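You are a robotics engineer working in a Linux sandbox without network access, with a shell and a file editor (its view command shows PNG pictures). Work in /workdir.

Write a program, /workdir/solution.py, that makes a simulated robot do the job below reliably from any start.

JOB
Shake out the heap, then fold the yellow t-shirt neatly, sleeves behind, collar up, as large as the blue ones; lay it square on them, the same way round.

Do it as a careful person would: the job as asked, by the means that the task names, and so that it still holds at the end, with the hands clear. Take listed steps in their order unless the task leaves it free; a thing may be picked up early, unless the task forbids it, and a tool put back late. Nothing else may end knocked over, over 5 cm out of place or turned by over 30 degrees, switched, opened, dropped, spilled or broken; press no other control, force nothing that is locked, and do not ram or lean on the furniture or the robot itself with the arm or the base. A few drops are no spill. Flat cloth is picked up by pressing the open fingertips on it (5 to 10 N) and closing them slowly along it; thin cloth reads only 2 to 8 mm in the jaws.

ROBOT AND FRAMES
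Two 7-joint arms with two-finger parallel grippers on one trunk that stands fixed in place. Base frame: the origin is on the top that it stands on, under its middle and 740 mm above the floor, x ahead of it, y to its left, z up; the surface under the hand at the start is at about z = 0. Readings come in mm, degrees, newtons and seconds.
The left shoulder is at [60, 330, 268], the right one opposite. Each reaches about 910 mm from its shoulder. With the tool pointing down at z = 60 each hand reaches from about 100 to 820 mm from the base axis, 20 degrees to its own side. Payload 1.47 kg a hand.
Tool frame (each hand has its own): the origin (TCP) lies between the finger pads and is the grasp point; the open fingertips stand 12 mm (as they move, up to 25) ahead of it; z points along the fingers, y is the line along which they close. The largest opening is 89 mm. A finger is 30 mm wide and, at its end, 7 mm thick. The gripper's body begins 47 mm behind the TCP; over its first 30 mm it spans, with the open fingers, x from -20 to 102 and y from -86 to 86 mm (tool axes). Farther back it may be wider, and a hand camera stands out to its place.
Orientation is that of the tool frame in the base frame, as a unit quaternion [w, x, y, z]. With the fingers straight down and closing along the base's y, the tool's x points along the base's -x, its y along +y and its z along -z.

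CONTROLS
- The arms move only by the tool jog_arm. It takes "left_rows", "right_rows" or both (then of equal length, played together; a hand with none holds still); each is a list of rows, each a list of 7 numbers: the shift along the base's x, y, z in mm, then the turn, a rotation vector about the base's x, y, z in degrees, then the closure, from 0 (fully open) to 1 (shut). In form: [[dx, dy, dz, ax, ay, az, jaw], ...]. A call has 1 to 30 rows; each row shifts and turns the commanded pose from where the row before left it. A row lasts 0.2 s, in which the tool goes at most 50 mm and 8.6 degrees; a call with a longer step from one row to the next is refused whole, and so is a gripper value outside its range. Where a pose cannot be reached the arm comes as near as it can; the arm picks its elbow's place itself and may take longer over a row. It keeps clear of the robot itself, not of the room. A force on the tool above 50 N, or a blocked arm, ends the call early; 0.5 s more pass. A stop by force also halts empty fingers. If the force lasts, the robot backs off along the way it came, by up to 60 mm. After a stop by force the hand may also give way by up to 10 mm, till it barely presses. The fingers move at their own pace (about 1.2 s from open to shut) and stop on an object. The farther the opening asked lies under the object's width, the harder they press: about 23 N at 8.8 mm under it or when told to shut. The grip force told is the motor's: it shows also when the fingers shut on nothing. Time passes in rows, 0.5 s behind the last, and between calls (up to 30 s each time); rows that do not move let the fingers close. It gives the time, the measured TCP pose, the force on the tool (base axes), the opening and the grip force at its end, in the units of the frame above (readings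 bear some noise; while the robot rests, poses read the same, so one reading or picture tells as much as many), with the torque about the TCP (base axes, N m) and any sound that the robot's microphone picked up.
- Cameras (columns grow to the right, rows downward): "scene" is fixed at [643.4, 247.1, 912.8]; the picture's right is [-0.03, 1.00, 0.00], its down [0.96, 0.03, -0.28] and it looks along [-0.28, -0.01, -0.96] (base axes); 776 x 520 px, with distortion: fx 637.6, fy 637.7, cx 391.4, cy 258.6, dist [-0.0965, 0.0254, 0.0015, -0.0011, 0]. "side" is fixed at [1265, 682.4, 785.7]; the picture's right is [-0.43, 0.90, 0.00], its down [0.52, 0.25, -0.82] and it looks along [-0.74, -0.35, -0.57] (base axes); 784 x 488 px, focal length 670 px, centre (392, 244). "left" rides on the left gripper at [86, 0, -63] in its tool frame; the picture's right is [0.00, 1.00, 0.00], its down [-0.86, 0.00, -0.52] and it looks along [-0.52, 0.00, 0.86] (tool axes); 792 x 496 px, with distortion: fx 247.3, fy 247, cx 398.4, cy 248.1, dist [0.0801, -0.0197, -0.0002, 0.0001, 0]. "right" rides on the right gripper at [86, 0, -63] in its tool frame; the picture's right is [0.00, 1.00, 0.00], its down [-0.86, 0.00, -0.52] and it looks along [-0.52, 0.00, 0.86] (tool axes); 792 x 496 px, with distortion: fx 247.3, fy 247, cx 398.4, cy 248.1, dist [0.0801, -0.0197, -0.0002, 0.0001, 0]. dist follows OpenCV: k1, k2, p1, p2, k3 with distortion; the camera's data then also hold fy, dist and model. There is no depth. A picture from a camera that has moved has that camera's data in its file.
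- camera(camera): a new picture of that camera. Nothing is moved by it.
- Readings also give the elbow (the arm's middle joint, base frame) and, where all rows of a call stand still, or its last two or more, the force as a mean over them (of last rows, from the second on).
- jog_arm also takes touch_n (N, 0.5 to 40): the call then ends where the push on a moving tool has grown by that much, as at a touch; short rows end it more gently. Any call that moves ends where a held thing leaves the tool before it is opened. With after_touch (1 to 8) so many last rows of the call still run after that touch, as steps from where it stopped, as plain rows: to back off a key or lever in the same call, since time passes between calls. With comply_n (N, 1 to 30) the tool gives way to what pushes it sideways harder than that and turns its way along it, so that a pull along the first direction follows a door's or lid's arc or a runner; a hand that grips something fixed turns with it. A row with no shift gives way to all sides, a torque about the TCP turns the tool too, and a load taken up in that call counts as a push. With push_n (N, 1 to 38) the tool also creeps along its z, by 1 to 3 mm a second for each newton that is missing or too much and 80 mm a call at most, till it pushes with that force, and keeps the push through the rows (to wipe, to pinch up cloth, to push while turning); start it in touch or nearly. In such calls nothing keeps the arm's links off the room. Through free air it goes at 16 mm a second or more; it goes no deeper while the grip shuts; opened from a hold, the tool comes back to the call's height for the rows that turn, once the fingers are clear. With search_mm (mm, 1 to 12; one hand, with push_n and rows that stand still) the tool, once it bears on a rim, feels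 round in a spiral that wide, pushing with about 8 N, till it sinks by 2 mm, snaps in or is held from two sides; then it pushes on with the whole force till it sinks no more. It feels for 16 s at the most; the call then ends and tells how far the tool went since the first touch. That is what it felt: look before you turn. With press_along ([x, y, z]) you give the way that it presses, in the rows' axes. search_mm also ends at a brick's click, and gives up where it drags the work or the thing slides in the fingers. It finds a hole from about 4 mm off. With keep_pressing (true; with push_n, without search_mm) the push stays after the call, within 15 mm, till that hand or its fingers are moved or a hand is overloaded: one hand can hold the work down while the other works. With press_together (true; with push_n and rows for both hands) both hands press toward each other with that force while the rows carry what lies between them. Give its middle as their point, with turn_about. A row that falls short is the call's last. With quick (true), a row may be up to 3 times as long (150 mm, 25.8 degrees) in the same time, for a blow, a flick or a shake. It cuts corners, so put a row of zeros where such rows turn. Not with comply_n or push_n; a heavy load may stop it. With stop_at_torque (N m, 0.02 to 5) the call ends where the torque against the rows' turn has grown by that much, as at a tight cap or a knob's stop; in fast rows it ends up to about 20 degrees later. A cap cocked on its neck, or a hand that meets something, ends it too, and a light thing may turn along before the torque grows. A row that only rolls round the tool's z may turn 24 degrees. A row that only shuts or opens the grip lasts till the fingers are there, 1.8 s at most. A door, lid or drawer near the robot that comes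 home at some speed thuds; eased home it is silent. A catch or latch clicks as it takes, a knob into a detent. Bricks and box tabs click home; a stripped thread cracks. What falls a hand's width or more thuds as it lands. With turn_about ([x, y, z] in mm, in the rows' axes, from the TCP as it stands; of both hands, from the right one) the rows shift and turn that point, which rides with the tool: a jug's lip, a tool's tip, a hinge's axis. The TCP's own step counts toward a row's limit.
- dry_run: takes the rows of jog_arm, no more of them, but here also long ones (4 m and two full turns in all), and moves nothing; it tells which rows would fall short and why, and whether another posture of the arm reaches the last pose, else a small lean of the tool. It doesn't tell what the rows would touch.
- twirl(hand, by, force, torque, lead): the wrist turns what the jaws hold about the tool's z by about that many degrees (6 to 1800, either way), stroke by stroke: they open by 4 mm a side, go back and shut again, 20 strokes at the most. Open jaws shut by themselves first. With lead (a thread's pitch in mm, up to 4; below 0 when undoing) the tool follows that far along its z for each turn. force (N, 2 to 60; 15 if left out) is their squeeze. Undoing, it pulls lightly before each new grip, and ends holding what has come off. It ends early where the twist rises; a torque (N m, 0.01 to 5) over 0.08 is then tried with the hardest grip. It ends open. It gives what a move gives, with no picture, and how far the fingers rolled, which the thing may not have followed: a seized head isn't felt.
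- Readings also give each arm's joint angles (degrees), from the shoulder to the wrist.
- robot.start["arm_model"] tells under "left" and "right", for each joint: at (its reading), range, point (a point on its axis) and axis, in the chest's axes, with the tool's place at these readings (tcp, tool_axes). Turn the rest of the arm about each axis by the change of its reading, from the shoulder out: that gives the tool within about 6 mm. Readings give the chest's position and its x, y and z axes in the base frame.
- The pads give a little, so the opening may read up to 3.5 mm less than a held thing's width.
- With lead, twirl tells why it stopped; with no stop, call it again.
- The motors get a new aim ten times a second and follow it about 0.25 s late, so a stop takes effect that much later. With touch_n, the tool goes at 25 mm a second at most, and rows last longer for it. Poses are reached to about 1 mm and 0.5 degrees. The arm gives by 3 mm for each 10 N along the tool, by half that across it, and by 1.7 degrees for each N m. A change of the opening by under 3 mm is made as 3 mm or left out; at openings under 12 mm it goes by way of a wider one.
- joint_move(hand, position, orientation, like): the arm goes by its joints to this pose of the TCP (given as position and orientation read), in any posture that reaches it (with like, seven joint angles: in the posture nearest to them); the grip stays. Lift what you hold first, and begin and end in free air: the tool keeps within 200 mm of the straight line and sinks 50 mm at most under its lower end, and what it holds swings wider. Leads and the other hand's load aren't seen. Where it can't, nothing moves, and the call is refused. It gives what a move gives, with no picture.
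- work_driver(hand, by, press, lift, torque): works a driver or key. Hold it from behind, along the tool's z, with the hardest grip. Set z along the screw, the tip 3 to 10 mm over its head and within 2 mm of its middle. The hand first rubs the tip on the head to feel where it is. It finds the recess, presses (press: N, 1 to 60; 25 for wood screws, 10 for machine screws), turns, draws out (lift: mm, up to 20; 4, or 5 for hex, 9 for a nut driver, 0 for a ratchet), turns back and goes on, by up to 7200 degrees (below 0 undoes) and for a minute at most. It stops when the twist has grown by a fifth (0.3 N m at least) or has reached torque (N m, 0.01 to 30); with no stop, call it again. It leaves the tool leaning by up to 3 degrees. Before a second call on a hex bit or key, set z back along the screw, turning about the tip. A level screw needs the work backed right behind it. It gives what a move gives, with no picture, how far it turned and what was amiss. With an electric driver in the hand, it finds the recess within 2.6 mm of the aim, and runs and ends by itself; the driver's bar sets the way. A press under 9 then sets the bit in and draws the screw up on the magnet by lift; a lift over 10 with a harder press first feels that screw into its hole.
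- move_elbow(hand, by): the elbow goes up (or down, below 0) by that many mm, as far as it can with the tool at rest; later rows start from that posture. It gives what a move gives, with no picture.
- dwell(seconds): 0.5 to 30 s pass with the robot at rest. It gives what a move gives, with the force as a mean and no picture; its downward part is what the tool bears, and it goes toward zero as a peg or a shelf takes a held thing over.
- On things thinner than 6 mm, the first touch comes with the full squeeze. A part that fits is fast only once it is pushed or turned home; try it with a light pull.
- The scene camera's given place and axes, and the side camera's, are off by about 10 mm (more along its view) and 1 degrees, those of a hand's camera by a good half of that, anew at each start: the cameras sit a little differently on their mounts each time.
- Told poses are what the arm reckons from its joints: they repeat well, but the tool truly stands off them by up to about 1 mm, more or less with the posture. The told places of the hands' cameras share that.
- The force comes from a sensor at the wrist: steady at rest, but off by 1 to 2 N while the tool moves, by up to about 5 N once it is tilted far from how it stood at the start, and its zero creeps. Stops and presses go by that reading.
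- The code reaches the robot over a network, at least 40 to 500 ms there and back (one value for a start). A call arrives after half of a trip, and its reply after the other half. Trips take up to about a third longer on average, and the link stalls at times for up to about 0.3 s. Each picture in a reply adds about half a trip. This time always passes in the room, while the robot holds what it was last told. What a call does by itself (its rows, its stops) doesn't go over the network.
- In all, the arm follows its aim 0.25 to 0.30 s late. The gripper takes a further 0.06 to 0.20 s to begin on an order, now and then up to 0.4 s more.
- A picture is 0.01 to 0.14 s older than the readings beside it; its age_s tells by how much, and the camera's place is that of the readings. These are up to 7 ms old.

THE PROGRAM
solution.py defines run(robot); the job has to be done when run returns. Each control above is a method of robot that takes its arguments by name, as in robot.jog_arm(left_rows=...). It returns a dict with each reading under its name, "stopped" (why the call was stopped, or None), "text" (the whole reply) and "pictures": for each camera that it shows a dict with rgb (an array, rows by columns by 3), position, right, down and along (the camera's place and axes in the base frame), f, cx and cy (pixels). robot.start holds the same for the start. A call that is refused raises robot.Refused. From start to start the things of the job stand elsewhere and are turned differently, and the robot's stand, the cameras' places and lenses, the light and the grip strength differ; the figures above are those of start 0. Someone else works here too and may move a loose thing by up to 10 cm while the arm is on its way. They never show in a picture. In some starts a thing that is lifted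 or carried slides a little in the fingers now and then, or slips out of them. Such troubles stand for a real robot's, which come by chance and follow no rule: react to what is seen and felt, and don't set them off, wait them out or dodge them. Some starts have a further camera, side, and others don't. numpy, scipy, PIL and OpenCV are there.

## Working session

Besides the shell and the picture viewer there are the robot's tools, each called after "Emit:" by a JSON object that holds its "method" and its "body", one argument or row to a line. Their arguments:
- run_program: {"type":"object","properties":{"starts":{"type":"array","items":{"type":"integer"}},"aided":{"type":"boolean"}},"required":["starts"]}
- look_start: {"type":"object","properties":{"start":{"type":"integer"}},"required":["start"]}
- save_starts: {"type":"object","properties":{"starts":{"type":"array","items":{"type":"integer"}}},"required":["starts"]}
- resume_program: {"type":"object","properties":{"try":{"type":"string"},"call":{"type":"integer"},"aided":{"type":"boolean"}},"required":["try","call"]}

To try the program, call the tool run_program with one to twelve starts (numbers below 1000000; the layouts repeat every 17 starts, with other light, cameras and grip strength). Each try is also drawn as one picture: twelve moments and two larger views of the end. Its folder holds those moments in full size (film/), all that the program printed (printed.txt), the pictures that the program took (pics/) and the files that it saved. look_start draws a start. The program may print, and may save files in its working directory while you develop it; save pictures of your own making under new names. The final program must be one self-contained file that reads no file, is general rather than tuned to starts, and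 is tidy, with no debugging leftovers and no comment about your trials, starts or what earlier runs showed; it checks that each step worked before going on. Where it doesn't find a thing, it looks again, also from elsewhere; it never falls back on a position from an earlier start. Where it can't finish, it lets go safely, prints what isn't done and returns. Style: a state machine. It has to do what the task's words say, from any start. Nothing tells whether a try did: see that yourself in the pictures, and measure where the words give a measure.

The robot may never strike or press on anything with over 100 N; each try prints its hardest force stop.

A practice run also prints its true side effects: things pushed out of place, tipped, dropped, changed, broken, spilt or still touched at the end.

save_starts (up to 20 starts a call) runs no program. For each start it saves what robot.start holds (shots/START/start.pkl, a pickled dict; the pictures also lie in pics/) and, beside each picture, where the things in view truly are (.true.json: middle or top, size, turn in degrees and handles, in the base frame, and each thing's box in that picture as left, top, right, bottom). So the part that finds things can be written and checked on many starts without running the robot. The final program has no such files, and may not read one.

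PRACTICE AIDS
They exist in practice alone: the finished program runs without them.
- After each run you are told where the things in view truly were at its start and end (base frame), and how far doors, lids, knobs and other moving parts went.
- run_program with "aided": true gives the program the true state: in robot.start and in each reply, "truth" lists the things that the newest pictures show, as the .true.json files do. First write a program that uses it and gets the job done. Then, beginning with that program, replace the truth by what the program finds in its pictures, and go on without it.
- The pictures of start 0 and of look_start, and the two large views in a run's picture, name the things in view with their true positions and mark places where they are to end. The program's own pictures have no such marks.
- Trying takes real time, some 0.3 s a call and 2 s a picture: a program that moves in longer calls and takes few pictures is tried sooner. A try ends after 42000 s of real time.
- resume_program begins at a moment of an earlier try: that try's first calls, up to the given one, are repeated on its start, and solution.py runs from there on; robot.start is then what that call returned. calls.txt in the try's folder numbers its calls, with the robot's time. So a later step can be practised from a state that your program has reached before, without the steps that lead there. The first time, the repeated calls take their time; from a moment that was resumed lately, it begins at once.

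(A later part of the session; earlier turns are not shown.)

View /tmp/m.jpg

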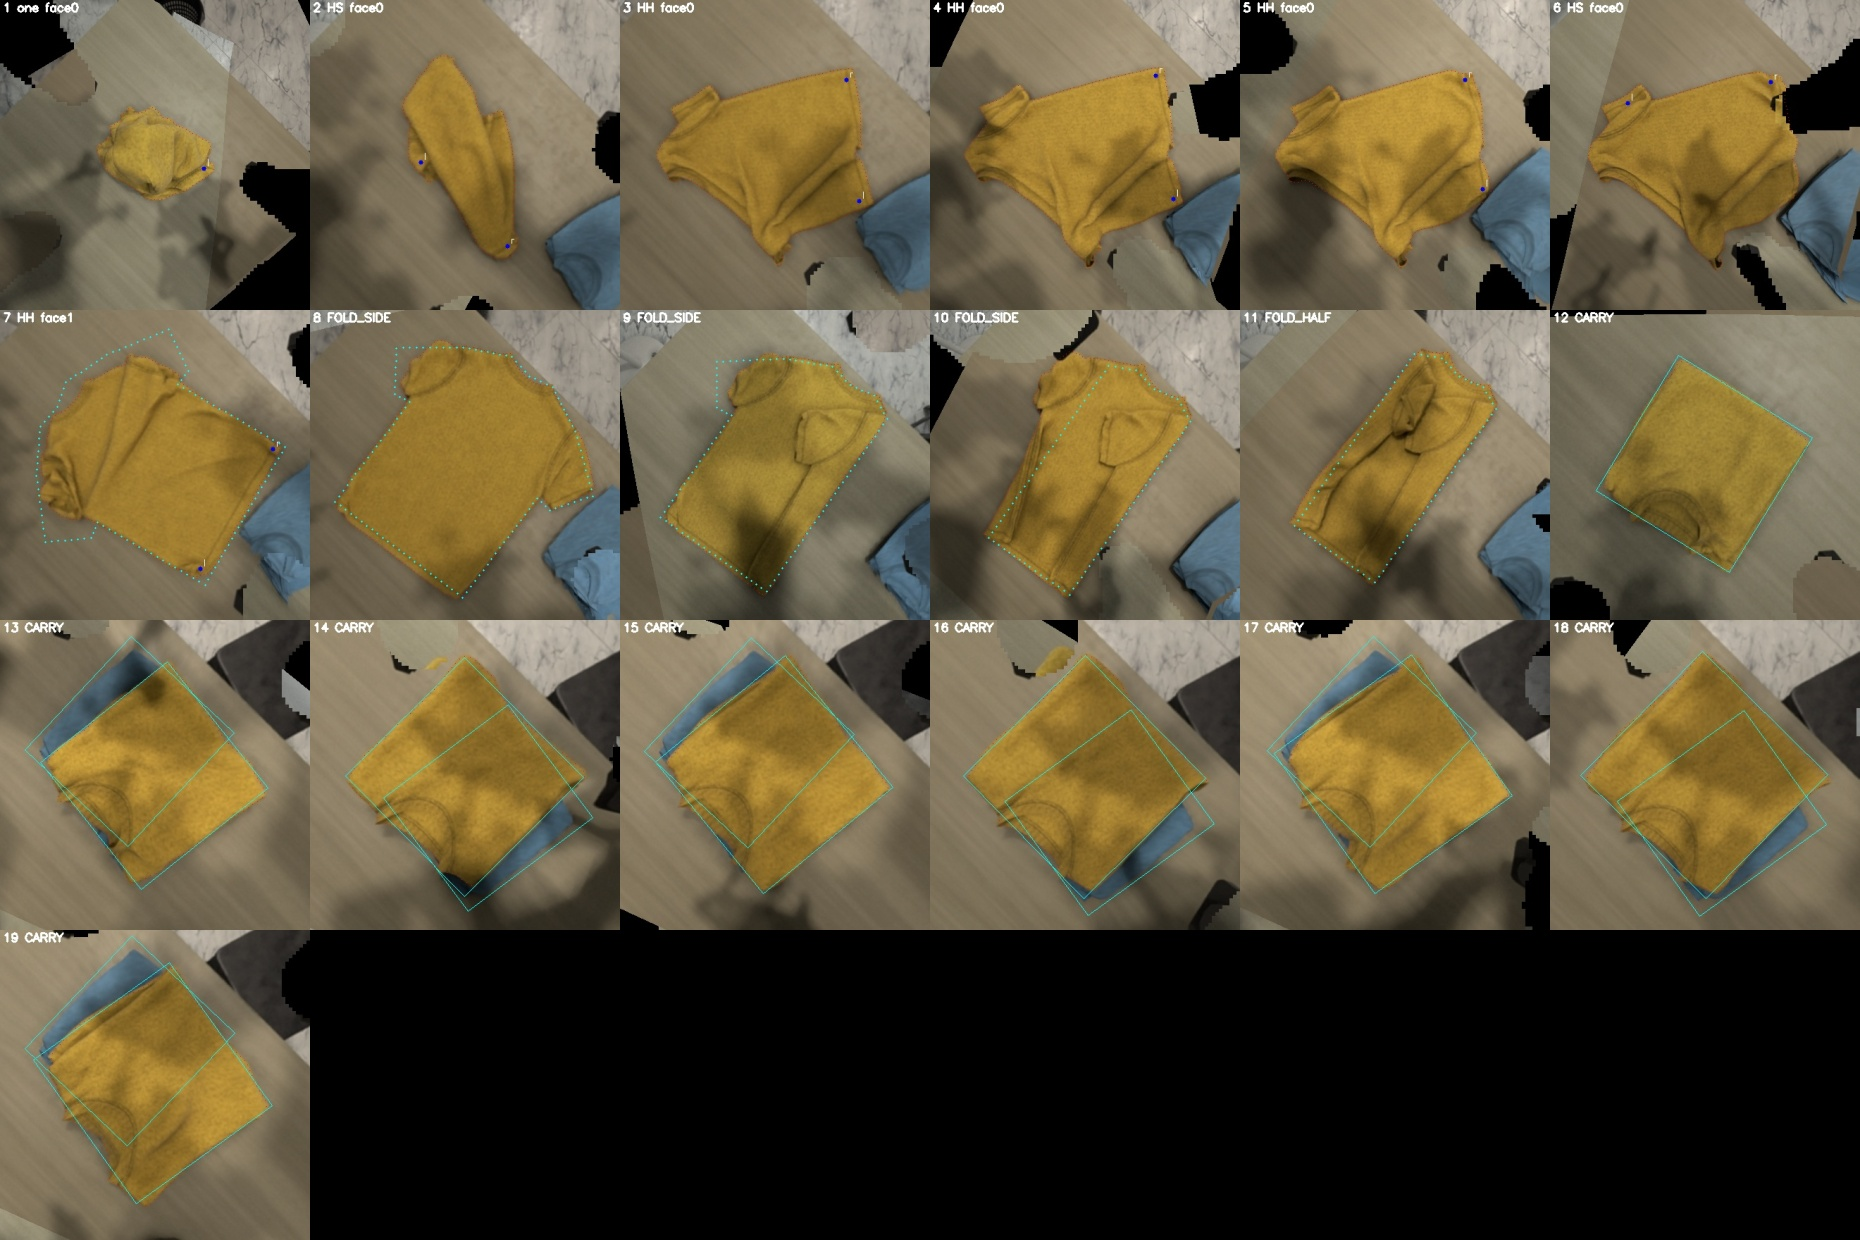

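```bash
cd /workdir; export OPENBLAS_NUM_THREADS=1; cat > dev/blue.py <<'E'
"""in which calls the blue shirts moved"""
import sys; sys.path.insert(0,'/workdir/dev')
from lib import *
for run in sys.argv[1:]:
    last={}; print(run)
    for n,(name,k,r) in enumerate(recs(f'/workdir/runs/{run}/log.pkl'),1):
        for t in r.get('truth') or []:
            if 'blue' in t['name']:
                key=t['centre'][2]>20; now=np.r_[t['centre'],t['yaw']]
                if key not in last or np.abs(now-last[key][0]).max()>2.5: print('  call',n,'(last seen',last.get(key,(0,0))[1],')',name,'top' if key else 'bottom',now); last[key]=[now,n]
                last[key][1]=n
E
python dev/blue.py 025_start34 025_start35 025_start43 025_start38; grep -a -n -A28 "SEE 3 area" runs/025_start34/printed.txt | cut -c1-200; grep -a -A22 "SEE 4 area" runs/025_start34/printed.txt | cut -c1-200;  grep -a -A22 "SEE 5 area" runs/025_start34/printed.txt | cut -c1-200
```

```text
025_start34
  call 1 (last seen 0 ) camera top [308.  45.  31.  34.]
  call 1 (last seen 0 ) camera bottom [311.  45.  10.  32.]
  call 84 (last seen 83 ) jog_arm top [321.  61.  58.  30.]
  call 84 (last seen 83 ) jog_arm bottom [303.  36.  10.  34.]
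  call 85 (last seen 84 ) jog_arm top [355.  64.  40.  42.]
  call 86 (last seen 85 ) jog_arm top [351.  55.  43.  46.]
  call 86 (last seen 85 ) jog_arm bottom [298.  31.  10.  35.]
  call 87 (last seen 86 ) jog_arm top [348.  51.  31.  47.]
  call 103 (last seen 102 ) jog_arm top [350.  52.  41.  48.]
  call 104 (last seen 103 ) jog_arm top [346.  50.  31.  47.]
  call 174 (last seen 173 ) jog_arm top [350.  54.  41.  48.]
  call 175 (last seen 174 ) jog_arm top [347.  51.  31.  47.]
025_start35
  call 1 (last seen 0 ) camera top [287.  59.  31.  74.]
  call 1 (last seen 0 ) camera bottom [288.  55.  10.  71.]
  call 246 (last seen 245 ) jog_arm top [288.  53.  31.  74.]
  call 246 (last seen 245 ) jog_arm bottom [289.  49.  10.  72.]
025_start43
  call 9 (last seen 0 ) joint_move top [-164.  121.   31.  -29.]
  call 9 (last seen 0 ) joint_move bottom [-171.  127.   10.  -31.]
025_start38
  call 8 (last seen 0 ) joint_move top [-268.  172.   31.  -52.]
  call 8 (last seen 0 ) joint_move bottom [-268.  169.   10.  -55.]
84:  SEE 3 area 117300 open 0 flat 0 face 0 [] None TRUE open 0.64 top 48.0 cross -106 clock 1228
85-shaking the shirt out
86-  HOLD HH sure 0.86  spot [238, 388] 348 side -1 keep 0 lift 1 strain 3.0 cost 70 l[372, 178, 20]>[286, 539, 10] lean 8 r[630, 205, 13]>[220, 231, 9] lean 26 5s
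87-61 joint_move left  | think 5.5 real 25/1307 t 141.8(+12.4)  l[369, 175, 150] w88.8 f0 r[357, 22, 299] w88.3 f0 dq 1
88-62 joint_move right  | think 0.0 real 4/1311 t 143.6(+1.8)  l[370, 174, 150] w88.8 f0 r[568, -138, 208] w88.3 f0 dq 0
89-63 joint_move right  | think 0.0 real 5/1316 t 145.8(+2.2)  l[370, 174, 150] w88.8 f0 r[623, 193, 140] w88.3 f1 dq 1
90-  DRY every row is in reach
91-64 camera left  | think 0.0 real 2/1319 t 145.8(+0.0) 
92-  AIM left [-3.  0.] 0s
93-65 camera right  | think 0.3 real 2/1321 t 145.8(+0.0) 
94-  AIM right [1.5 0. ] 0s
95-66 jog_arm 4  | think 0.3 real 10/1332 t 148.3(+2.5) stopped in row 4 (left hand): the force on the tool passed its limit at 50 N (the readings are from after the stop); the commanded pose is now t
96-  PINCH FAILED the move was stopped: stopped in row 4 (left hand): the force on the tool passed its limit at 50 N (the readings are from after the stop); the commanded pose is now the measured one 
97-  TROUBLE Trouble('the move was stopped: stopped in row 4 (left hand): the force on the tool passed its limit at 50 N (the readings are from after the stop); the commanded pose is now the measured 
98-67 jog_arm 4  | think 0.0 real 9/1340 t 149.7(+1.4)  l[368, 175, 70] w45.6 f0 r[626, 197, 59] w46.1 f0
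99-68 jog_arm 5  | think 0.0 real 4/1344 t 151.3(+1.6)  l[368, 175, 153] w88.8 f0 r[626, 197, 150] w88.3 f1
100-seeing how the yellow shirt lies
101-69 joint_move left  | think 0.5 real 10/1355 t 157.3(+6.0)  l[331, 404, 221] w88.3 f1 r[626, 197, 151] w88.3 f1 dq 0
102-70 joint_move left  | think 0.0 real 3/1358 t 159.0(+1.7)  l[557, 458, 265] w88.3 f1 r[626, 197, 151] w88.3 f1 dq 1
103-71 joint_move right  | think 0.0 real 3/1361 t 160.2(+1.2)  l[557, 458, 265] w88.3 f1 r[442, 260, 287] w88.3 f1 dq 0
104-72 camera right  | think 0.0 real 1/1363 t 160.2(+0.0) 
105-73 camera left  | think 0.0 real 2/1364 t 160.2(+0.0) 
106-74 camera scene  | think 0.0 real 1/1366 t 160.2(+0.0) 
107-75 joint_move right  | think 0.5 real 7/1374 t 164.1(+3.9)  l[557, 458, 265] w88.3 f1 r[357, 22, 299] w88.3 f0 dq 5
108-76 camera right  | think 0.0 real 1/1375 t 164.1(+0.0) 
109-77 camera left  | think 0.0 real 3/1378 t 164.1(+0.0) 
110-78 camera scene  | think 0.0 real 1/1379 t 164.1(+0.0) 
111-  SEE 4 area 118380 open 0 flat 0 face 0 [] None TRUE open 0.64 top 48.0 cross -106 clock 1330
112-shaking the shirt out
  SEE 4 area 118380 open 0 flat 0 face 0 [] None TRUE open 0.64 top 48.0 cross -106 clock 1330
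shaking the shirt out
  HOLD HH sure 0.81  spot [301, 453] 336 side -1 keep 0 lift 1 strain 2.2 cost 10 l[377, 171, 21]>[379, 590, 9] lean 12 r[640, 208, 12]>[251, 303, 12] lean 20 8s
79 joint_move left  | think 8.3 real 29/1417 t 179.0(+14.9)  l[378, 168, 149] w88.3 f0 r[357, 22, 299] w88.3 f0 dq 5
80 joint_move right  | think 0.0 real 4/1421 t 180.2(+1.2)  l[379, 168, 149] w88.3 f0 r[567, -128, 369] w88.3 f0 dq 0
81 joint_move right  | think 0.0 real 7/1428 t 183.0(+2.8)  l[378, 168, 149] w88.3 f0 r[637, 199, 140] w88.3 f1 dq 2
  DRY every row is in reach
82 camera left  | think 0.0 real 1/1431 t 183.0(+0.0) 
  AIM left [-4.5 -1.5] 0s
83 camera right  | think 0.3 real 2/1433 t 183.0(+0.0) 
  AIM right [0. 0.] 0s
84 jog_arm 4  | think 0.4 real 15/1449 t 185.8(+2.8)  l[376, 165, 47] w47.2 f2 r[639, 199, 38] w46.1 f1
85 jog_arm 4 push | think 0.0 real 54/1503 t 188.1(+2.3)  l[392, 174, 49] w0.8 f9 r[624, 209, 30] w4.5 f2
  PINCH l w0.8 z24 r w4.5 z6 0s
  TROUBLE Trouble('the jaws have not caught the cloth')
86 jog_arm 4  | think 0.0 real 76/1579 t 191.3(+3.2)  l[390, 175, 48] w40.0 f2 r[624, 209, 31] w40.0 f1
87 jog_arm 6  | think 0.0 real 20/1599 t 193.2(+1.9)  l[389, 175, 151] w88.8 f0 r[624, 209, 152] w88.3 f1
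seeing how the yellow shirt lies
88 joint_move left  | think 0.4 real 6/1605 t 195.8(+2.6)  l[407, 392, 134] w88.8 f0 r[624, 209, 152] w88.3 f1 dq 2
89 joint_move left  | think 0.0 real 10/1615 t 200.5(+4.7)  l[559, 388, 367] w88.8 f1 r[624, 209, 152] w88.3 f1 dq 3
90 joint_move right  | think 0.0 real 3/1618 t 202.2(+1.7)  l[559, 388, 367] w88.8 f0 r[452, 249, 315] w88.3 f1 dq 0
91 camera right  | think 0.0 real 3/1621 t 202.2(+0.0) 
92 camera left  | think 0.0 real 2/1622 t 202.2(+0.0) 
  SEE 5 area 117388 open 0 flat 0 face 0 [] None TRUE open 0.63 top 49.0 cross -94 clock 1589
  REHEARSE [343, 495] 324 folding -2.5 4s
shaking the shirt out
  HOLD HH sure 0.42  spot [238, 388] 348 side -1 keep 0 lift 1 strain 3.2 cost 11 l[399, 172, 24]>[285, 539, 11] lean 10 r[631, 209, 11]>[220, 231, 11] lean 18 3s
98 joint_move right  | think 10.1 real 27/1674 t 219.1(+13.0)  l[559, 388, 367] w88.8 f1 r[630, 200, 140] w88.3 f1 dq 1
99 joint_move left  | think 0.0 real 6/1680 t 221.2(+2.1)  l[362, 226, 261] w88.8 f1 r[630, 200, 140] w88.3 f1 dq 1
100 joint_move left  | think 0.0 real 6/1686 t 223.2(+2.0)  l[403, 166, 154] w88.8 f1 r[630, 200, 140] w88.3 f1 dq 8
  DRY every row is in reach
101 camera left  | think 0.0 real 1/1688 t 223.2(+0.0) 
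  AIM left [7.5 1.5] 0s
102 camera right  | think 0.4 real 2/1691 t 223.2(+0.0) 
  AIM right [-1.5  0. ] 0s
103 jog_arm 4  | think 0.4 real 11/1702 t 225.8(+2.6)  l[407, 168, 52] w46.1 f1 r[624, 201, 39] w46.1 f1
104 jog_arm 4 push | think 0.0 real 52/1754 t 228.0(+2.2)  l[412, 186, 48] w0.0 f1 r[609, 212, 29] w6.7 f3
  PINCH l w0.0 z23 r w6.7 z5 0s
  TROUBLE Trouble('the jaws have not caught the cloth')
105 jog_arm 4  | think 0.1 real 38/1792 t 230.2(+2.2)  l[412, 186, 51] w40.0 f0 r[609, 211, 31] w40.0 f1
106 jog_arm 6  | think 0.0 real 21/1813 t 232.0(+1.8)  l[412, 186, 154] w86.1 f1 r[609, 211, 78] w78.4 f1
seeing how the yellow shirt lies
107 joint_move left  | think 0.7 real 5/1818 t 234.4(+2.4)  l[255, 343, 132] w88.8 f1 r[609, 211, 78] w88.8 f1 dq 1
108 joint_move left  | think 0.0 real 3/1821 t 235.7(+1.3)  l[334, 450, 244] w88.8 f2 r[609, 212, 78] w88.8 f1 dq 1
109 joint_move right  | think 0.0 real 2/1824 t 237.0(+1.3)  l[334, 450, 244] w88.8 f2 r[438, 334, 236] w88.8 f1 dq 0
110 camera right  | think 0.0 real 1/1825 t 237.0(+0.0) 
```

```bash
cd /workdir; export OPENBLAS_NUM_THREADS=1; cat > dev/f.sh <<'E'
#!/bin/bash
grep -a -v -E "^[0-9]+ (camera|joint_move|jog_arm)|^  (DRY|AIM|STRETCH|REHEARSE|GO_ON)|^[a-z]|^    TRUE" /workdir/runs/$1/printed.txt | sed -E 's/strain ([0-9.]+) cost [0-9]+/s\1/; s/ lean [0-9]+//g; s/TRUE open/T/; s/misfit/mf/; s/sticking out/out/' | cut -c1-${2:-200}
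E
chmod +x dev/f.sh; dev/f.sh 025_start35 190; python dev/sheet.py 7 268 'runs/025_start35/c*.jpg'
```

```text
  PILE [288.7  57.5   0. ] 162.8 [201.5 222.3] BLUE [287.0, 59.0, 31.0] 164.0
  SEE 1 area 32684 open 0 flat 0 face 0 [] None T 0.18 top 129.0 cross 8 clock 92
  HOLD one sure 0.10  spot [323, 260] 36 side 1 keep 0 lift 1 s0.4 l[571, 358, 8]>[335, 268, 16] 2s
  PINCH l w4.0 z6 0s
  SEE 2 area 65532 open 0 flat 0 face 0 [] None T 0.36 top 50.0 cross -30 clock 556
  HOLD HS sure 0.33  spot [280, 429] 348 side -1 keep 0 lift 1 s0.4 l[673, 481, 9]>[342, 651, 10] r[588, 327, 19]>[247, 201, 25] 4s
  PINCH l w5.9 z4 r w3.2 z13 0s
  FACE contrast 0.045 [-24.   4.] cross 114 call 60 frame [253.7 423.5] -12.8
  SEE 3 area 159392 open 1 flat 0 face 1 [1.5 0.2 1.  0.6 0.6] ([254, 424], 347) T 0.86 top 34.0 cross 114 clock 1067
  HOLD HH sure 1.00  spot [301, 493] 336 side -1 keep -1 lift 1 s0.8 l[305, 572, 6]>[379, 631, 10] r[247, 282, 4]>[250, 343, 14] 6s
  PINCH l w3.6 z4 r w8.5 z2 0s
  FACE contrast 0.000 [0. 0.] cross 144 call 88 frame [292.5 496.9] 333.7
  SEE 4 area 178452 open 1 flat 1 face 1 [ 0.8  0.7  0.6  0.2 -0.5] ([293, 497], 334) T 0.97 top 32.0 cross 144 clock 1498
  FOLDS {1: 106} FOLD_SIDE [293, 497] 333.7 T 0.97 top 32.0 cross 144
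  TAKE 10 keys s0.9 l[225, 355, 9]>[262, 431, 17] r[496, 156, 4]>[585, 334, 20]
  PINCH l w4.3 z8 r w5.6 z5 0s
  FOLDS {1: 96, -1: 115} FOLD_SIDE [286, 503] 333.2 T 0.74 top 37.0 cross 95
    profile 1 94 98 100 100 100 99 98 97 96 97 96 93 94 93 93 92 91 90
  TAKE 10 keys s0.4 l[364, 634, 4]>[340, 585, 14]
  PINCH l w4.9 z2 0s
  FOLDS {1: 96, -1: 115} FOLD_SIDE [279, 501] 334.5 T 0.7 top 37.0 cross 55
    profile 1 92 94 98 98 97 97 97 96 97 96 96 95 95 94 96 96 95 93
    profile -1 115 124 131 138 145 155 164 167 167 167 167 208 221 239 257 252 211 174
  TAKE 10 keys s0.0 l[709, 572, 5]>[603, 348, 25]
  PINCH l w2.3 z3 0s
  FOLDS {1: 95, -1: 117} FOLD_HALF [279, 497] 335.0 T 0.56 top 36.0 cross 53
    profile 1 90 93 96 96 98 96 97 96 95 95 95 95 95 95 97 96 96 93
    profile -1 114 123 126 129 127 126 124 123 122 119 116 115 116 114 115 114 115 111
  TAKE 10 keys s0.4 l[722, 392, 10]>[324, 582, 28] r[665, 238, 19]>[242, 453, 34]
REFUSED joint_move it found no way there; nothing moved
  PINCH l w4.0 z6 r w4.0 z15 0s
  LENIENT the folded shirt is not neat: collar
  PACKET at [425.7  41.9] turn -7.6 size [229.8 227.5] want [211.5 238.3] mf 449 {'size': 0.92, 'out': 0.6, 'corners': 0.63, 'collar': 1.62} own [374.4 476.8] 155.2 pile [288.7  57.8] 162.8 
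  TAKE 12 keys s0.4 l[325, 581, 15]>[234, 140, 69] r[249, 431, 18]>[185, 3, 64]
  PINCH l w22.9 z11 r w16.4 z14 0s
  PACKET at [-10.3  17.1] turn -6.4 size [245.7 241.1] want [211.5 238.3] mf 40 {'size': 1.71, 'out': 0.8, 'corners': 0.67, 'collar': 0.67} own [269.3  53. ] 156.4 pile [288.7  57.8] 162.8 c
  TAKE 7 keys s0.1 l[392, 81, 56]>[392, 108, 65] r[343, -41, 55]>[355, -26, 64]
  PINCH l w7.2 z53 r w11.2 z52 0s
  LENIENT the folded shirt is not neat: size
  PACKET at [-8.7  7.5] turn 2.3 size [243.1 240.1] want [211.5 238.3] mf 29 {'size': 1.58, 'out': 1.17, 'corners': 0.73, 'collar': 0.64} own [278.9  51.7] 165.1 pile [288.7  57.8] 162.8 clo
  TAKE 12 keys s0.5 l[225, 156, 59]>[247, 150, 69] r[158, -1, 52]>[180, 17, 63]
  PINCH l w6.5 z56 r w9.5 z50 0s
  PACKET at [ 14.6 -20.7] turn 1.1 size [244.2 235. ] want [211.5 238.3] mf 33 {'size': 1.64, 'out': 1.03, 'corners': 0.76, 'collar': 0.52} own [313.8  65.9] 163.8 pile [289.7  58.1] 162.7 c
  TAKE 7 keys s0.4 l[242, 165, 61]>[236, 158, 69] r[182, 26, 52]>[171, 12, 62]
  PINCH l w5.2 z58 r w4.3 z49 0s
  PACKET at [10.6 -8.2] turn 1.3 size [249.6 240.5] want [211.5 238.3] mf 32 {'size': 1.9, 'out': 0.65, 'corners': 0.86, 'collar': 0.67} own [300.7  65.7] 164.0 pile [289.7  58.1] 162.7 cloc
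  TAKE 7 keys s0.0 r[216, -26, 55]>[208, -16, 63]
  PINCH r w6.5 z53 0s
  TROUBLE 'the folded shirt is not neat: size'
  PACKET at [-4.1 -4.4] turn 3.9 size [266.2 244.4] want [211.5 238.3] mf 40 {'size': 2.73, 'out': 0.77, 'corners': 1.1, 'collar': 0.67} own [292.7  52.9] 166.7 pile [289.7  58.1] 162.7 cloc
  HOLD one sure 0.19  spot [301, 535] 312 side 1 keep 0 lift 1 s0.4 l[233, 153, 53]>[311, 524, 12] 3s
  PINCH l w6.8 z49 0s
  SEE 15 area 49788 open 0 flat 0 face 0 [] None T 0.27 top 51.0 cross -7 clock 4749
  HOLD AH sure 0.02  spot [280, 429] 348 side -1 keep 0 lift 1 s0.4 l[305, 575, 9]>[341, 646, 11] r[466, 293, 8]>[248, 206, 21] 4s
  PINCH l w7.2 z9 r w5.2 z5 0s
  SEE 16 area 54604 open 0 flat 0 face 0 [] None T 0.3 top 48.0 cross -10 clock 5375
  HOLD HS sure 0.26  spot [280, 429] 348 side -1 keep 0 lift 1 s0.7 l[279, 542, 11]>[342, 651, 10] r[308, 238, 7]>[247, 201, 20] 5s
  PINCH l w6.5 z8 r w5.6 z4 0s
  SEE 17 area 54244 open 0 flat 0 face 0 [] None T 0.3 top 54.0 cross -22 clock 5948
  HOLD SS sure 0.32  spot [301, 450] 336 side -1 keep 0 lift 1 s0.3 l[468, 549, 6]>[408, 654, 11] r[337, 301, 6]>[221, 234, 10] 5s
  PINCH l w5.2 z3 r w20.0 z3 0s
  SEE 18 area 117024 open 0 flat 0 face 0 [] None T 0.64 top 30.0 cross -28 clock 6582
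  HOLD AA sure 0.90  spot [301, 450] 336 side -1 keep 0 lift 1 s1.7 l[496, 624, 8]>[376, 581, 9] r[557, 335, 15]>[254, 307, 11] 5s
  PINCH l w4.3 z4 r w4.0 z10 0s
  SEE 19 area 153048 open 0 flat 0 face 0 [2.2 0.1 1.1 0.8 0.9] ([669, 285], 157) T 0.83 top 38.0 cross -111 clock 7066
  HOLD HH sure 0.76  spot [322, 472] 336 side -1 keep 0 lift 1 s0.1 l[710, 438, 7]>[400, 610, 9] r[570, 172, 7]>[272, 322, 12] 4s
  PINCH l w4.9 z2 r w6.8 z4 0s
  FACE contrast 0.000 [0. 0.] cross 112 call 379 frame [293.8 483.8] 328.6
  SEE 20 area 155808 open 1 flat 1 face 1 [1.2 0.3 1.1 0.9 0.8] ([294, 484], 329) T 0.84 top 34.0 cross 112 clock 7566
  FOLDS {1: 106} FOLD_SIDE [294, 484] 328.6 T 0.84 top 34.0 cross 112
  TAKE 10 keys s0.4 l[252, 341, 9]>[282, 391, 16] r[501, 137, 4]>[577, 261, 14]
  PINCH l w4.0 z8 r w3.6 z2 0s
  FOLDS {1: 106, -1: 105} FOLD_SIDE [292, 483] 329.1 T 0.7 top 45.0 cross 81
    profile 1 0 95 103 107 110 112 111 110 108 107 105 105 104 106 108 108 107 103
  TAKE 10 keys s0.4 l[407, 602, 4]>[359, 522, 15]
  PINCH l w2.3 z2 0s
  FOLDS {1: 106, -1: 105} FOLD_SIDE [291, 480] 329.4 T 0.64 top 46.0 cross 46
    profile 1 0 96 103 108 110 110 110 109 107 106 105 103 103 105 106 108 107 104
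    profile -1 107 104 105 107 110 117 127 133 139 145 197 214 233 254 230 205 180 144
  TAKE 10 keys s0.0 l[693, 521, 4]>[567, 306, 25]
  PINCH l w2.9 z2 0s
  FOLDS {1: 106, -1: 111} FOLD_HALF [289, 479] 329.8 T 0.52 top 46.0 cross 47
    profile 1 0 96 103 108 110 110 110 110 107 106 105 103 103 105 107 107 107 105
    profile -1 108 106 107 111 113 113 116 116 114 116 116 114 112 110 109 109 108 105
  TAKE 10 keys s0.2 l[707, 337, 9]>[329, 552, 27] r[615, 190, 18]>[252, 410, 35]
  PINCH l w4.0 z5 r w4.3 z15 0s
  LENIENT the folded shirt is not neat: size
  PACKET at [397.9  43.6] turn -9.0 size [230.  207.8] want [211.5 238.3] mf 422 {'size': 1.52, 'out': 0.68, 'corners': 0.39, 'collar': 0.47} own [363.1 445. ] 154.0 pile [288.9  51.7] 163.1
  TAKE 12 keys s0.4 l[326, 557, 15]>[243, 142, 69] r[249, 403, 17]>[198, 0, 63]
  PINCH l w8.5 z13 r w6.5 z16 0s
  LENIENT the folded shirt is not neat: size
  PACKET at [-4.6 19.2] turn -1.1 size [245.4 235.7] want [211.5 238.3] mf 24 {'size': 1.7, 'out': 0.87, 'corners': 0.81, 'collar': 0.58} own [269.2  52.9] 161.9 pile [288.9  51.7] 163.1 clo
  TAKE 7 keys s0.1 l[387, 93, 55]>[393, 103, 64] r[336, -48, 54]>[342, -47, 63]
  PINCH l w5.2 z52 r w7.2 z53 0s
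  LENIENT the folded shirt is not neat: size
  PACKET at [-2.  11.1] turn -0.2 size [247.1 225.6] want [211.5 238.3] mf 20 {'size': 1.78, 'out': 0.85, 'corners': 0.68, 'collar': 0.66} own [277.8  53.1] 162.9 pile [288.9  51.7] 163.1 cl
Not done: the yellow shirt does not lie folded on the pile. Stopped while bringing the folded shirt onto the pile: time cap.
```

View /tmp/m.jpg

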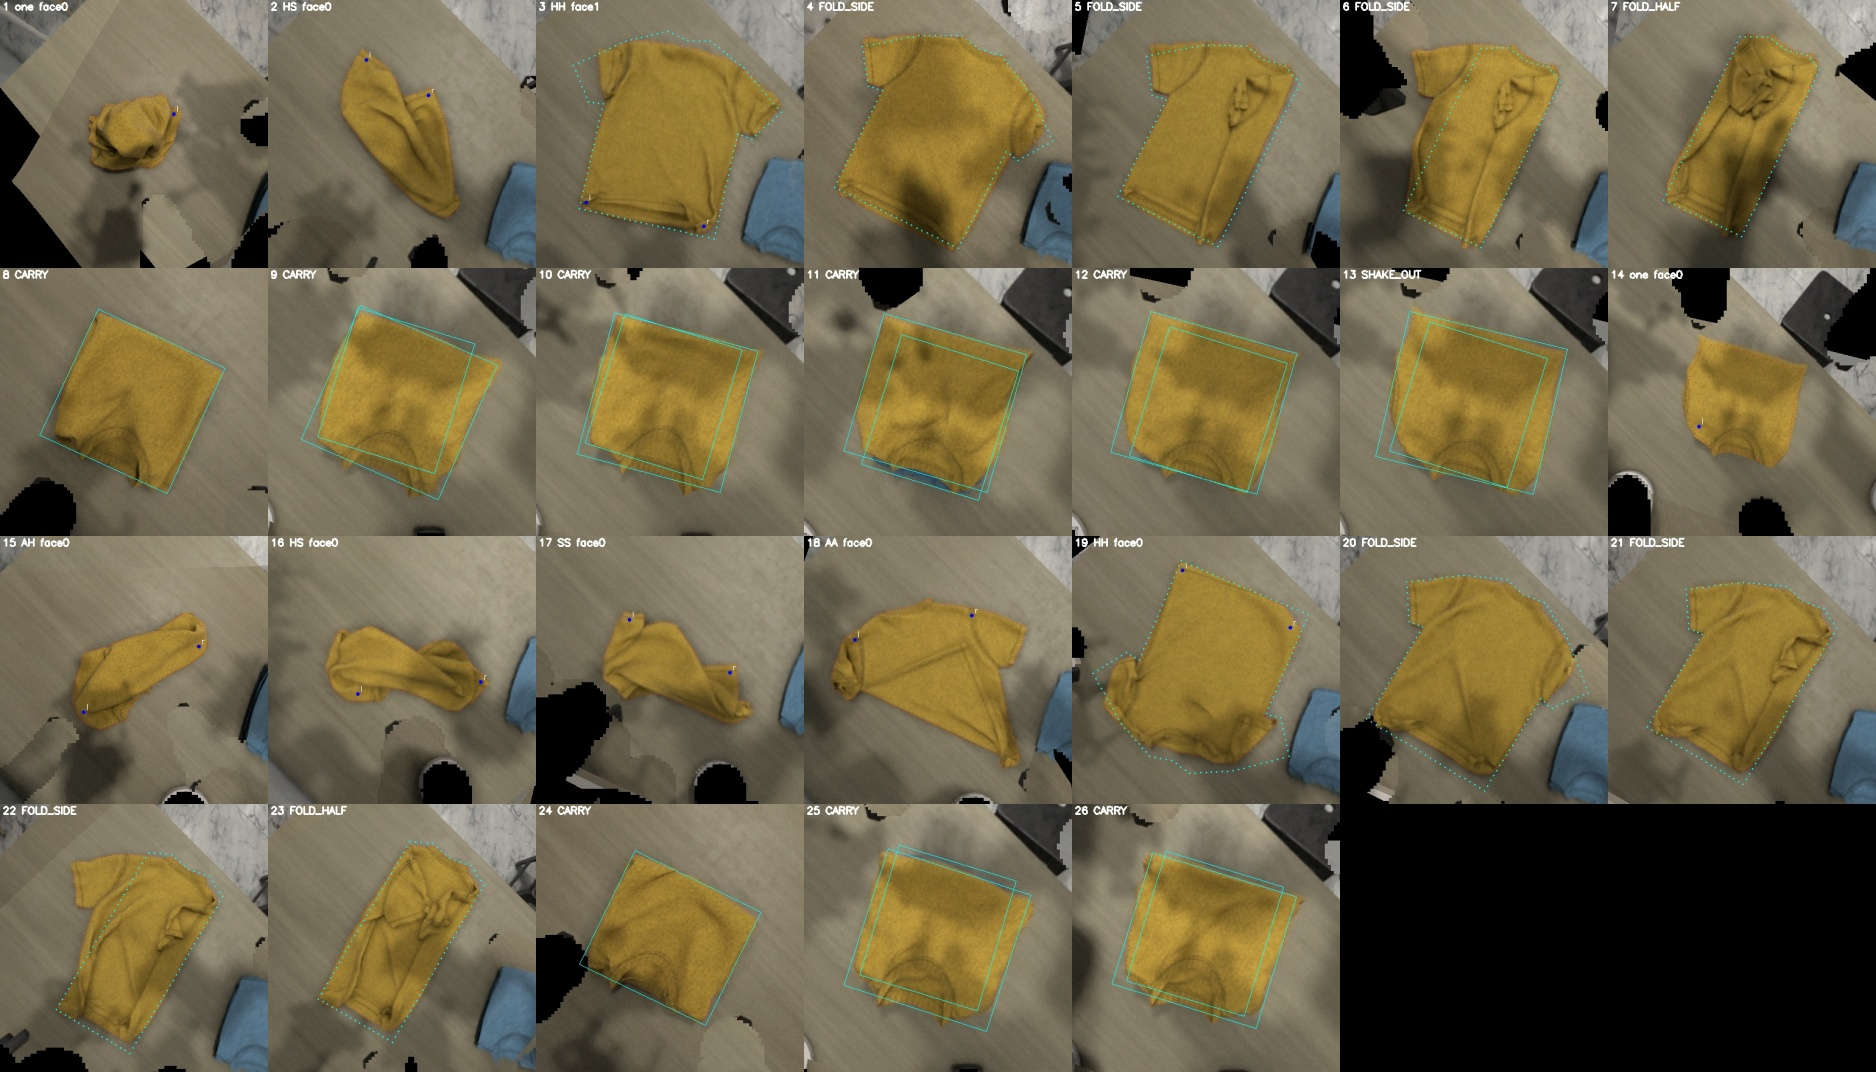

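```bash
cd /workdir; export OPENBLAS_NUM_THREADS=1; dev/f.sh 025_start43 190; python dev/sheet.py 6 300 'runs/025_start43/c*.jpg'; cp /tmp/m.jpg /tmp/m1.jpg; dev/f.sh 025_start38 170; python dev/sheet.py 7 260 'runs/025_start38/c*.jpg'
```

```text
  PILE [-161.6  121.1    0. ] 60.5 [200.7 219.7] BLUE [-164.0, 121.0, 31.0] 61.0
  SEE 1 area 33044 open 0 flat 0 face 0 [] None T 0.17 top 129.0 cross 8 clock 164
  HOLD one sure 0.04  spot [480, 26] 252 side 1 keep 0 lift 1 s0.0 r[378, -328, 9]>[475, 12, 9] 2s
  PINCH r w4.8 z8 0s
  SEE 2 area 53204 open 0 flat 0 face 0 [] None T 0.29 top 43.0 cross -8 clock 589
  HOLD HS sure 0.34  spot [206, -336] 36 side -1 keep 0 lift 1 s0.7 l[501, 14, 7]>[83, -142, 8] r[266, -329, 12]>[354, -514, 11] 4s
  PINCH l w18.0 z4 r w7.9 z12 0s
  SEE 3 area 85152 open 0 flat 0 face 0 [] None T 0.46 top 47.0 cross -17 clock 1049
  HOLD one sure 0.91  spot [609, -313] 156 side 1 keep 0 lift 1 s0.0 r[368, -136, 7]>[595, -307, 9] 2s
  PINCH r w4.8 z3 0s
  SEE 4 area 78444 open 0 flat 0 face 0 [] None T 0.43 top 40.0 cross 4 clock 1288
  HOLD HS sure 0.44  spot [587, -80] 216 side 1 keep 0 lift 1 s0.9 l[175, -120, 7]>[439, 98, 9] r[602, -318, 7]>[710, -274, 10] 6s
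  PINCH l w4.3 z4 r w4.3 z4 0s
  SEE 5 area 137896 open 0 flat 0 face 0 [ 5.1 -0.   0.7  0.1  1.8] ([333, -295], 33) T 0.75 top 27.0 cross 92 clock 1758
  HOLD HH sure 0.98  spot [608, -101] 204 side 1 keep 0 lift 1 s1.0 l[266, -152, 7]>[530, 37, 11] r[440, -411, 9]>[658, -251, 10] 12s
  PINCH l w4.8 z3 r w4.1 z5 0s
  FACE contrast 0.046 [10.  2.] cross -121 call 127 frame [627.7 -91.3] 207.0
  SEE 6 area 166736 open 1 flat 1 face -1 [0.6 0.6 1.  0.4 0.2] ([628, -91], 207) T 0.91 top 28.0 cross -121 clock 2166
  HOLD HH sure 1.00  spot [204, -40] 324 side -1 keep -1 lift 0.87 s3.0 l[554, 36, 6]>[309, 79, 11] r[676, -228, 4]>[124, -176, 12] 7s
  PINCH l w2.4 z5 r w4.1 z2 0s
REFUSED joint_move it found no way there; nothing moved
  FACE contrast 0.000 [0. 0.] cross 140 call 160 frame [188.4 -43.5] 321.2
  SEE 7 area 164448 open 1 flat 1 face 1 [1.  0.2 1.1 0.1 0.3] ([188, -44], 321) T 0.87 top 28.0 cross 140 clock 2696
  TROUBLE NoWay('the arms cannot bring the folded shirt to the pile from there')
  HOLD swap sure 1.00 straight spot [352, 67] 264 side 1 keep -1 lift 1 s0.4 l[299, 71, 8]>[203, 68, 12] r[96, -171, 9]>[499, 37, 9] 10s
  PINCH l w2.9 z5 r w2.4 z7 0s
  SEE 8 area 103096 open 0 flat 0 face 0 [] None T 0.56 top 44.0 cross -59 clock 3254
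  HOLD HH sure 1.00 straight spot [608, -101] 204 side 1 keep 1 lift 1 s1.2 l[497, 50, 6]>[535, 25, 12] r[191, 75, 3]>[653, -239, 9] 11s
  PINCH l w2.9 z4 r w4.1 z3 0s
  FACE contrast 0.011 [ 12. -14.] cross 148 call 204 frame [611.5 -98.9] 209.4
  SEE 9 area 173608 open 1 flat 1 face 1 [ 0.7  1.1  0.8  0.2 -0.2] ([611, -99], 209) T 0.94 top 20.0 cross 148 clock 3693
  FOLDS {1: 105} FOLD_SIDE [611, -99] 209.4 T 0.94 top 20.0 cross 148
  TAKE 10 keys s0.1 l[528, 38, 7]>[573, -42, 13] r[178, -108, 9]>[266, -264, 19]
  PINCH l w3.1 z5 r w3.6 z8 0s
  FOLDS {1: 109, -1: 101} FOLD_SIDE [618, -101] 208.8 T 0.75 top 30.0 cross 100
    profile 1 113 112 111 112 110 111 110 110 111 109 110 109 108 107 109 108 108 107
  TAKE 10 keys s0.1 l[678, -243, 12]>[637, -168, 15] r[423, -488, 6]>[294, -254, 31]
  PINCH l w3.1 z10 r w4.1 z3 0s
  FOLDS {1: 109, -1: 99} FOLD_HALF [621, -90] 210.9 T 0.53 top 35.0 cross 48
    profile 1 109 109 110 109 107 108 108 109 109 109 110 109 107 108 109 108 108 108
    profile -1 63 75 86 93 100 104 104 105 104 103 103 102 101 101 99 98 97 96
  TAKE 10 keys s1.1 l[193, -240, 10]>[564, -15, 26] r[276, -391, 14]>[657, -147, 28]
  PINCH l w4.3 z6 r w3.6 z11 0s
  PACKET at [735.8 130.7] turn -27.7 size [219.4 226.5] want [210.7 235.7] mf 780 {'size': 0.46, 'out': 0.42, 'corners': 0.52, 'collar': 0.39} own [ 544.4 -125.9] 33.0 pile [-161.1  120.9] 6
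  TAKE 14 keys s0.7 l[579, -6, 14]>[-182, 227, 66] r[656, -145, 14]>[-69, 152, 64]
  PINCH l w7.9 z8 r w8.4 z13 0s
  PACKET at [-17.4   6.6] turn 2.3 size [260.1 234.6] want [210.7 235.7] mf 47 {'size': 2.47, 'out': 2.38, 'corners': 0.82, 'collar': 0.52} own [-173.   135.2] 63.0 pile [-161.1  120.9] 60.6
Not done: the yellow shirt does not lie folded on the pile. Stopped while bringing the folded shirt onto the pile: the arms cannot bring the folded shirt to the pile from there.
  PILE [-270.4  172.9    0. ] 37.6 [203.3 224.5] BLUE [-268.0, 172.0, 31.0] 38.0
  SEE 1 area 33032 open 0 flat 0 face 0 [] None T 0.18 top 129.0 cross 8 clock 121
  HOLD one sure 0.06  spot [614, -24] 192 side 1 keep 0 lift 1 s0.1 r[275, -149, 12]>[600, -27, 12] 2s
  PINCH r w6.0 z12 0s
  SEE 2 area 62512 open 0 flat 0 face 0 [] None T 0.35 top 38.0 cross -18 clock 500
  HOLD one sure 0.72  spot [614, -24] 192 side 1 keep 0 lift 1 s0.1 r[420, -113, 7]>[600, -27, 12] 3s
  PINCH r w6.5 z5 0s
  SEE 3 area 65748 open 0 flat 0 face 0 [] None T 0.38 top 42.0 cross -3 clock 832
  HOLD SS sure 0.93  spot [486, 60] 228 side 1 keep 0 lift 1 s2.5 l[112, -82, 9]>[305, 203, 12] r[602, -23, 10]>[647, -105, 11] 18s
  PINCH l w3.2 z5 r w4.8 z6 0s
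  SEE 4 area 113888 open 0 flat 0 face 0 [] None T 0.64 top 27.0 cross -47 clock 1179
  HOLD AS sure 0.71  spot [486, 60] 228 side 1 keep 0 lift 1 s3.3 l[619, -81, 7]>[335, 176, 10] r[292, -189, 7]>[618, -78, 11] 7s
  PINCH l w3.6 z3 r w4.8 z5 0s
  FACE contrast 0.028 [-22.  16.] cross 136 call 103 frame [ 187.5 -171.2] 34.0
  SEE 5 area 156952 open 1 flat 0 face 1 [2.1 0.1 1.  0.6 0.7] ([188, -171], 34) T 0.87 top 29.0 cross 136 clock 1775
  HOLD swap sure 1.00 straight spot [338, 38] 264 side 1 keep -1 lift 1 s7.0 l[130, -32, 9]>[193, 38, 10] r[284, -297, 9]>[480, 8, 10] 55s
  PINCH l w3.6 z7 r w2.0 z7 0s
  SEE 6 area 95780 open 0 flat 0 face 0 [] None T 0.53 top 51.0 cross -57 clock 2198
  HOLD HH sure 1.00  spot [508, 39] 216 side 1 keep 1 lift 1 s1.5 l[484, 0, 6]>[403, 158, 11] r[186, 57, 4]>[588, -97, 9] 6s
  PINCH l w3.6 z4 r w4.1 z2 0s
  FACE contrast 0.017 [-12.  24.] cross 146 call 147 frame [511.6  48.7] 215.9
  SEE 7 area 165596 open 1 flat 1 face 1 [0.6 0.5 1.  0.2 0.2] ([512, 49], 216) T 0.9 top 28.0 cross 146 clock 2693
  FOLDS {1: 107} FOLD_SIDE [512, 49] 215.9 T 0.9 top 28.0 cross 146
  TROUBLE NoWay('the arms cannot fold the side in where the shirt lies')
  HOLD HH sure 1.00 straight spot [252, 165] 276 side -1 keep 0 lift 1 s5.0 l[409, 163, 4]>[398, 165, 10] r[597, -82, 4]>[110, 135, 10] 15s
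  PINCH l w4.1 z3 r w3.6 z2 0s
  FACE contrast 0.068 [0. 0.] cross -135 call 171 frame [245.6 196.5] 282.1
  SEE 9 area 163756 open 1 flat 1 face -1 [0.4 0.4 1.  0.3 0.3] ([246, 197], 282) T 0.9 top 31.0 cross -135 clock 3454
  HOLD HH sure 1.00 straight spot [529, 60] 228 side 1 keep 1 lift 1 s8.8 l[402, 208, 5]>[411, 146, 14] r[98, 154, 6]>[626, -48, 13] 40s
  PINCH l w4.1 z3 r w3.2 z3 0s
  FACE contrast 0.014 [18. -2.] cross 145 call 195 frame [534.9  69.5] 227.0
  SEE 10 area 166720 open 1 flat 0 face 1 [0.4 0.6 1.5 0.1 0.2] ([535, 69], 227) T 0.92 top 22.0 cross 145 clock 3933
  HOLD HH sure 1.00 straight spot [508, 39] 216 side 1 keep 1 lift 1 s0.7 l[418, 175, 8]>[410, 147, 9] r[642, -38, 6]>[581, -87, 9] 9s
  PINCH l w2.7 z5 r w3.2 z3 0s
  TROUBLE Trouble('the move was stopped: stopped in row 2 (left hand): the arm was blocked (forearm on something outside); the commanded pose is now the measured one')
  SEE 11 area 66580 open 0 flat 0 face 0 [] None T 0.38 top 62.0 cross 28 clock 4187
  HOLD AA sure 0.21  spot [507, 81] 228 side 1 keep 0 lift 1 s0.4 l[142, -147, 7]>[386, 171, 9] r[339, -306, 12]>[609, -30, 11] 6s
  PINCH l w3.6 z3 r w4.8 z15 0s
  TROUBLE Slip('the cloth has slipped out of a hand')
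  SEE 12 area 56428 open 0 flat 0 face 0 [] None T 0.3 top 82.0 cross -21 clock 4560
  HOLD one sure 0.42  spot [614, -24] 192 side 1 keep 0 lift 1 s0.1 r[254, -5, 7]>[600, -27, 12] 2s
  PINCH r w4.1 z7 0s
  SEE 13 area 89556 open 0 flat 0 face 0 [] None T 0.49 top 43.0 cross -26 clock 4835
  HOLD AS sure 0.38  spot [486, 60] 228 side 1 keep 0 lift 1 s3.2 l[512, 27, 7]>[335, 176, 10] r[444, -178, 7]>[618, -78, 10] 5s
  PINCH l w4.1 z6 r w4.1 z3 0s
  TROUBLE Trouble('there is no free way for the arms')
REFUSED joint_move it found no way there; nothing moved
REFUSED joint_move it found no way there; nothing moved
Not done: the yellow shirt does not lie folded on the pile. Stopped while seeing how the yellow shirt lies: the yellow shirt cannot be found.
```

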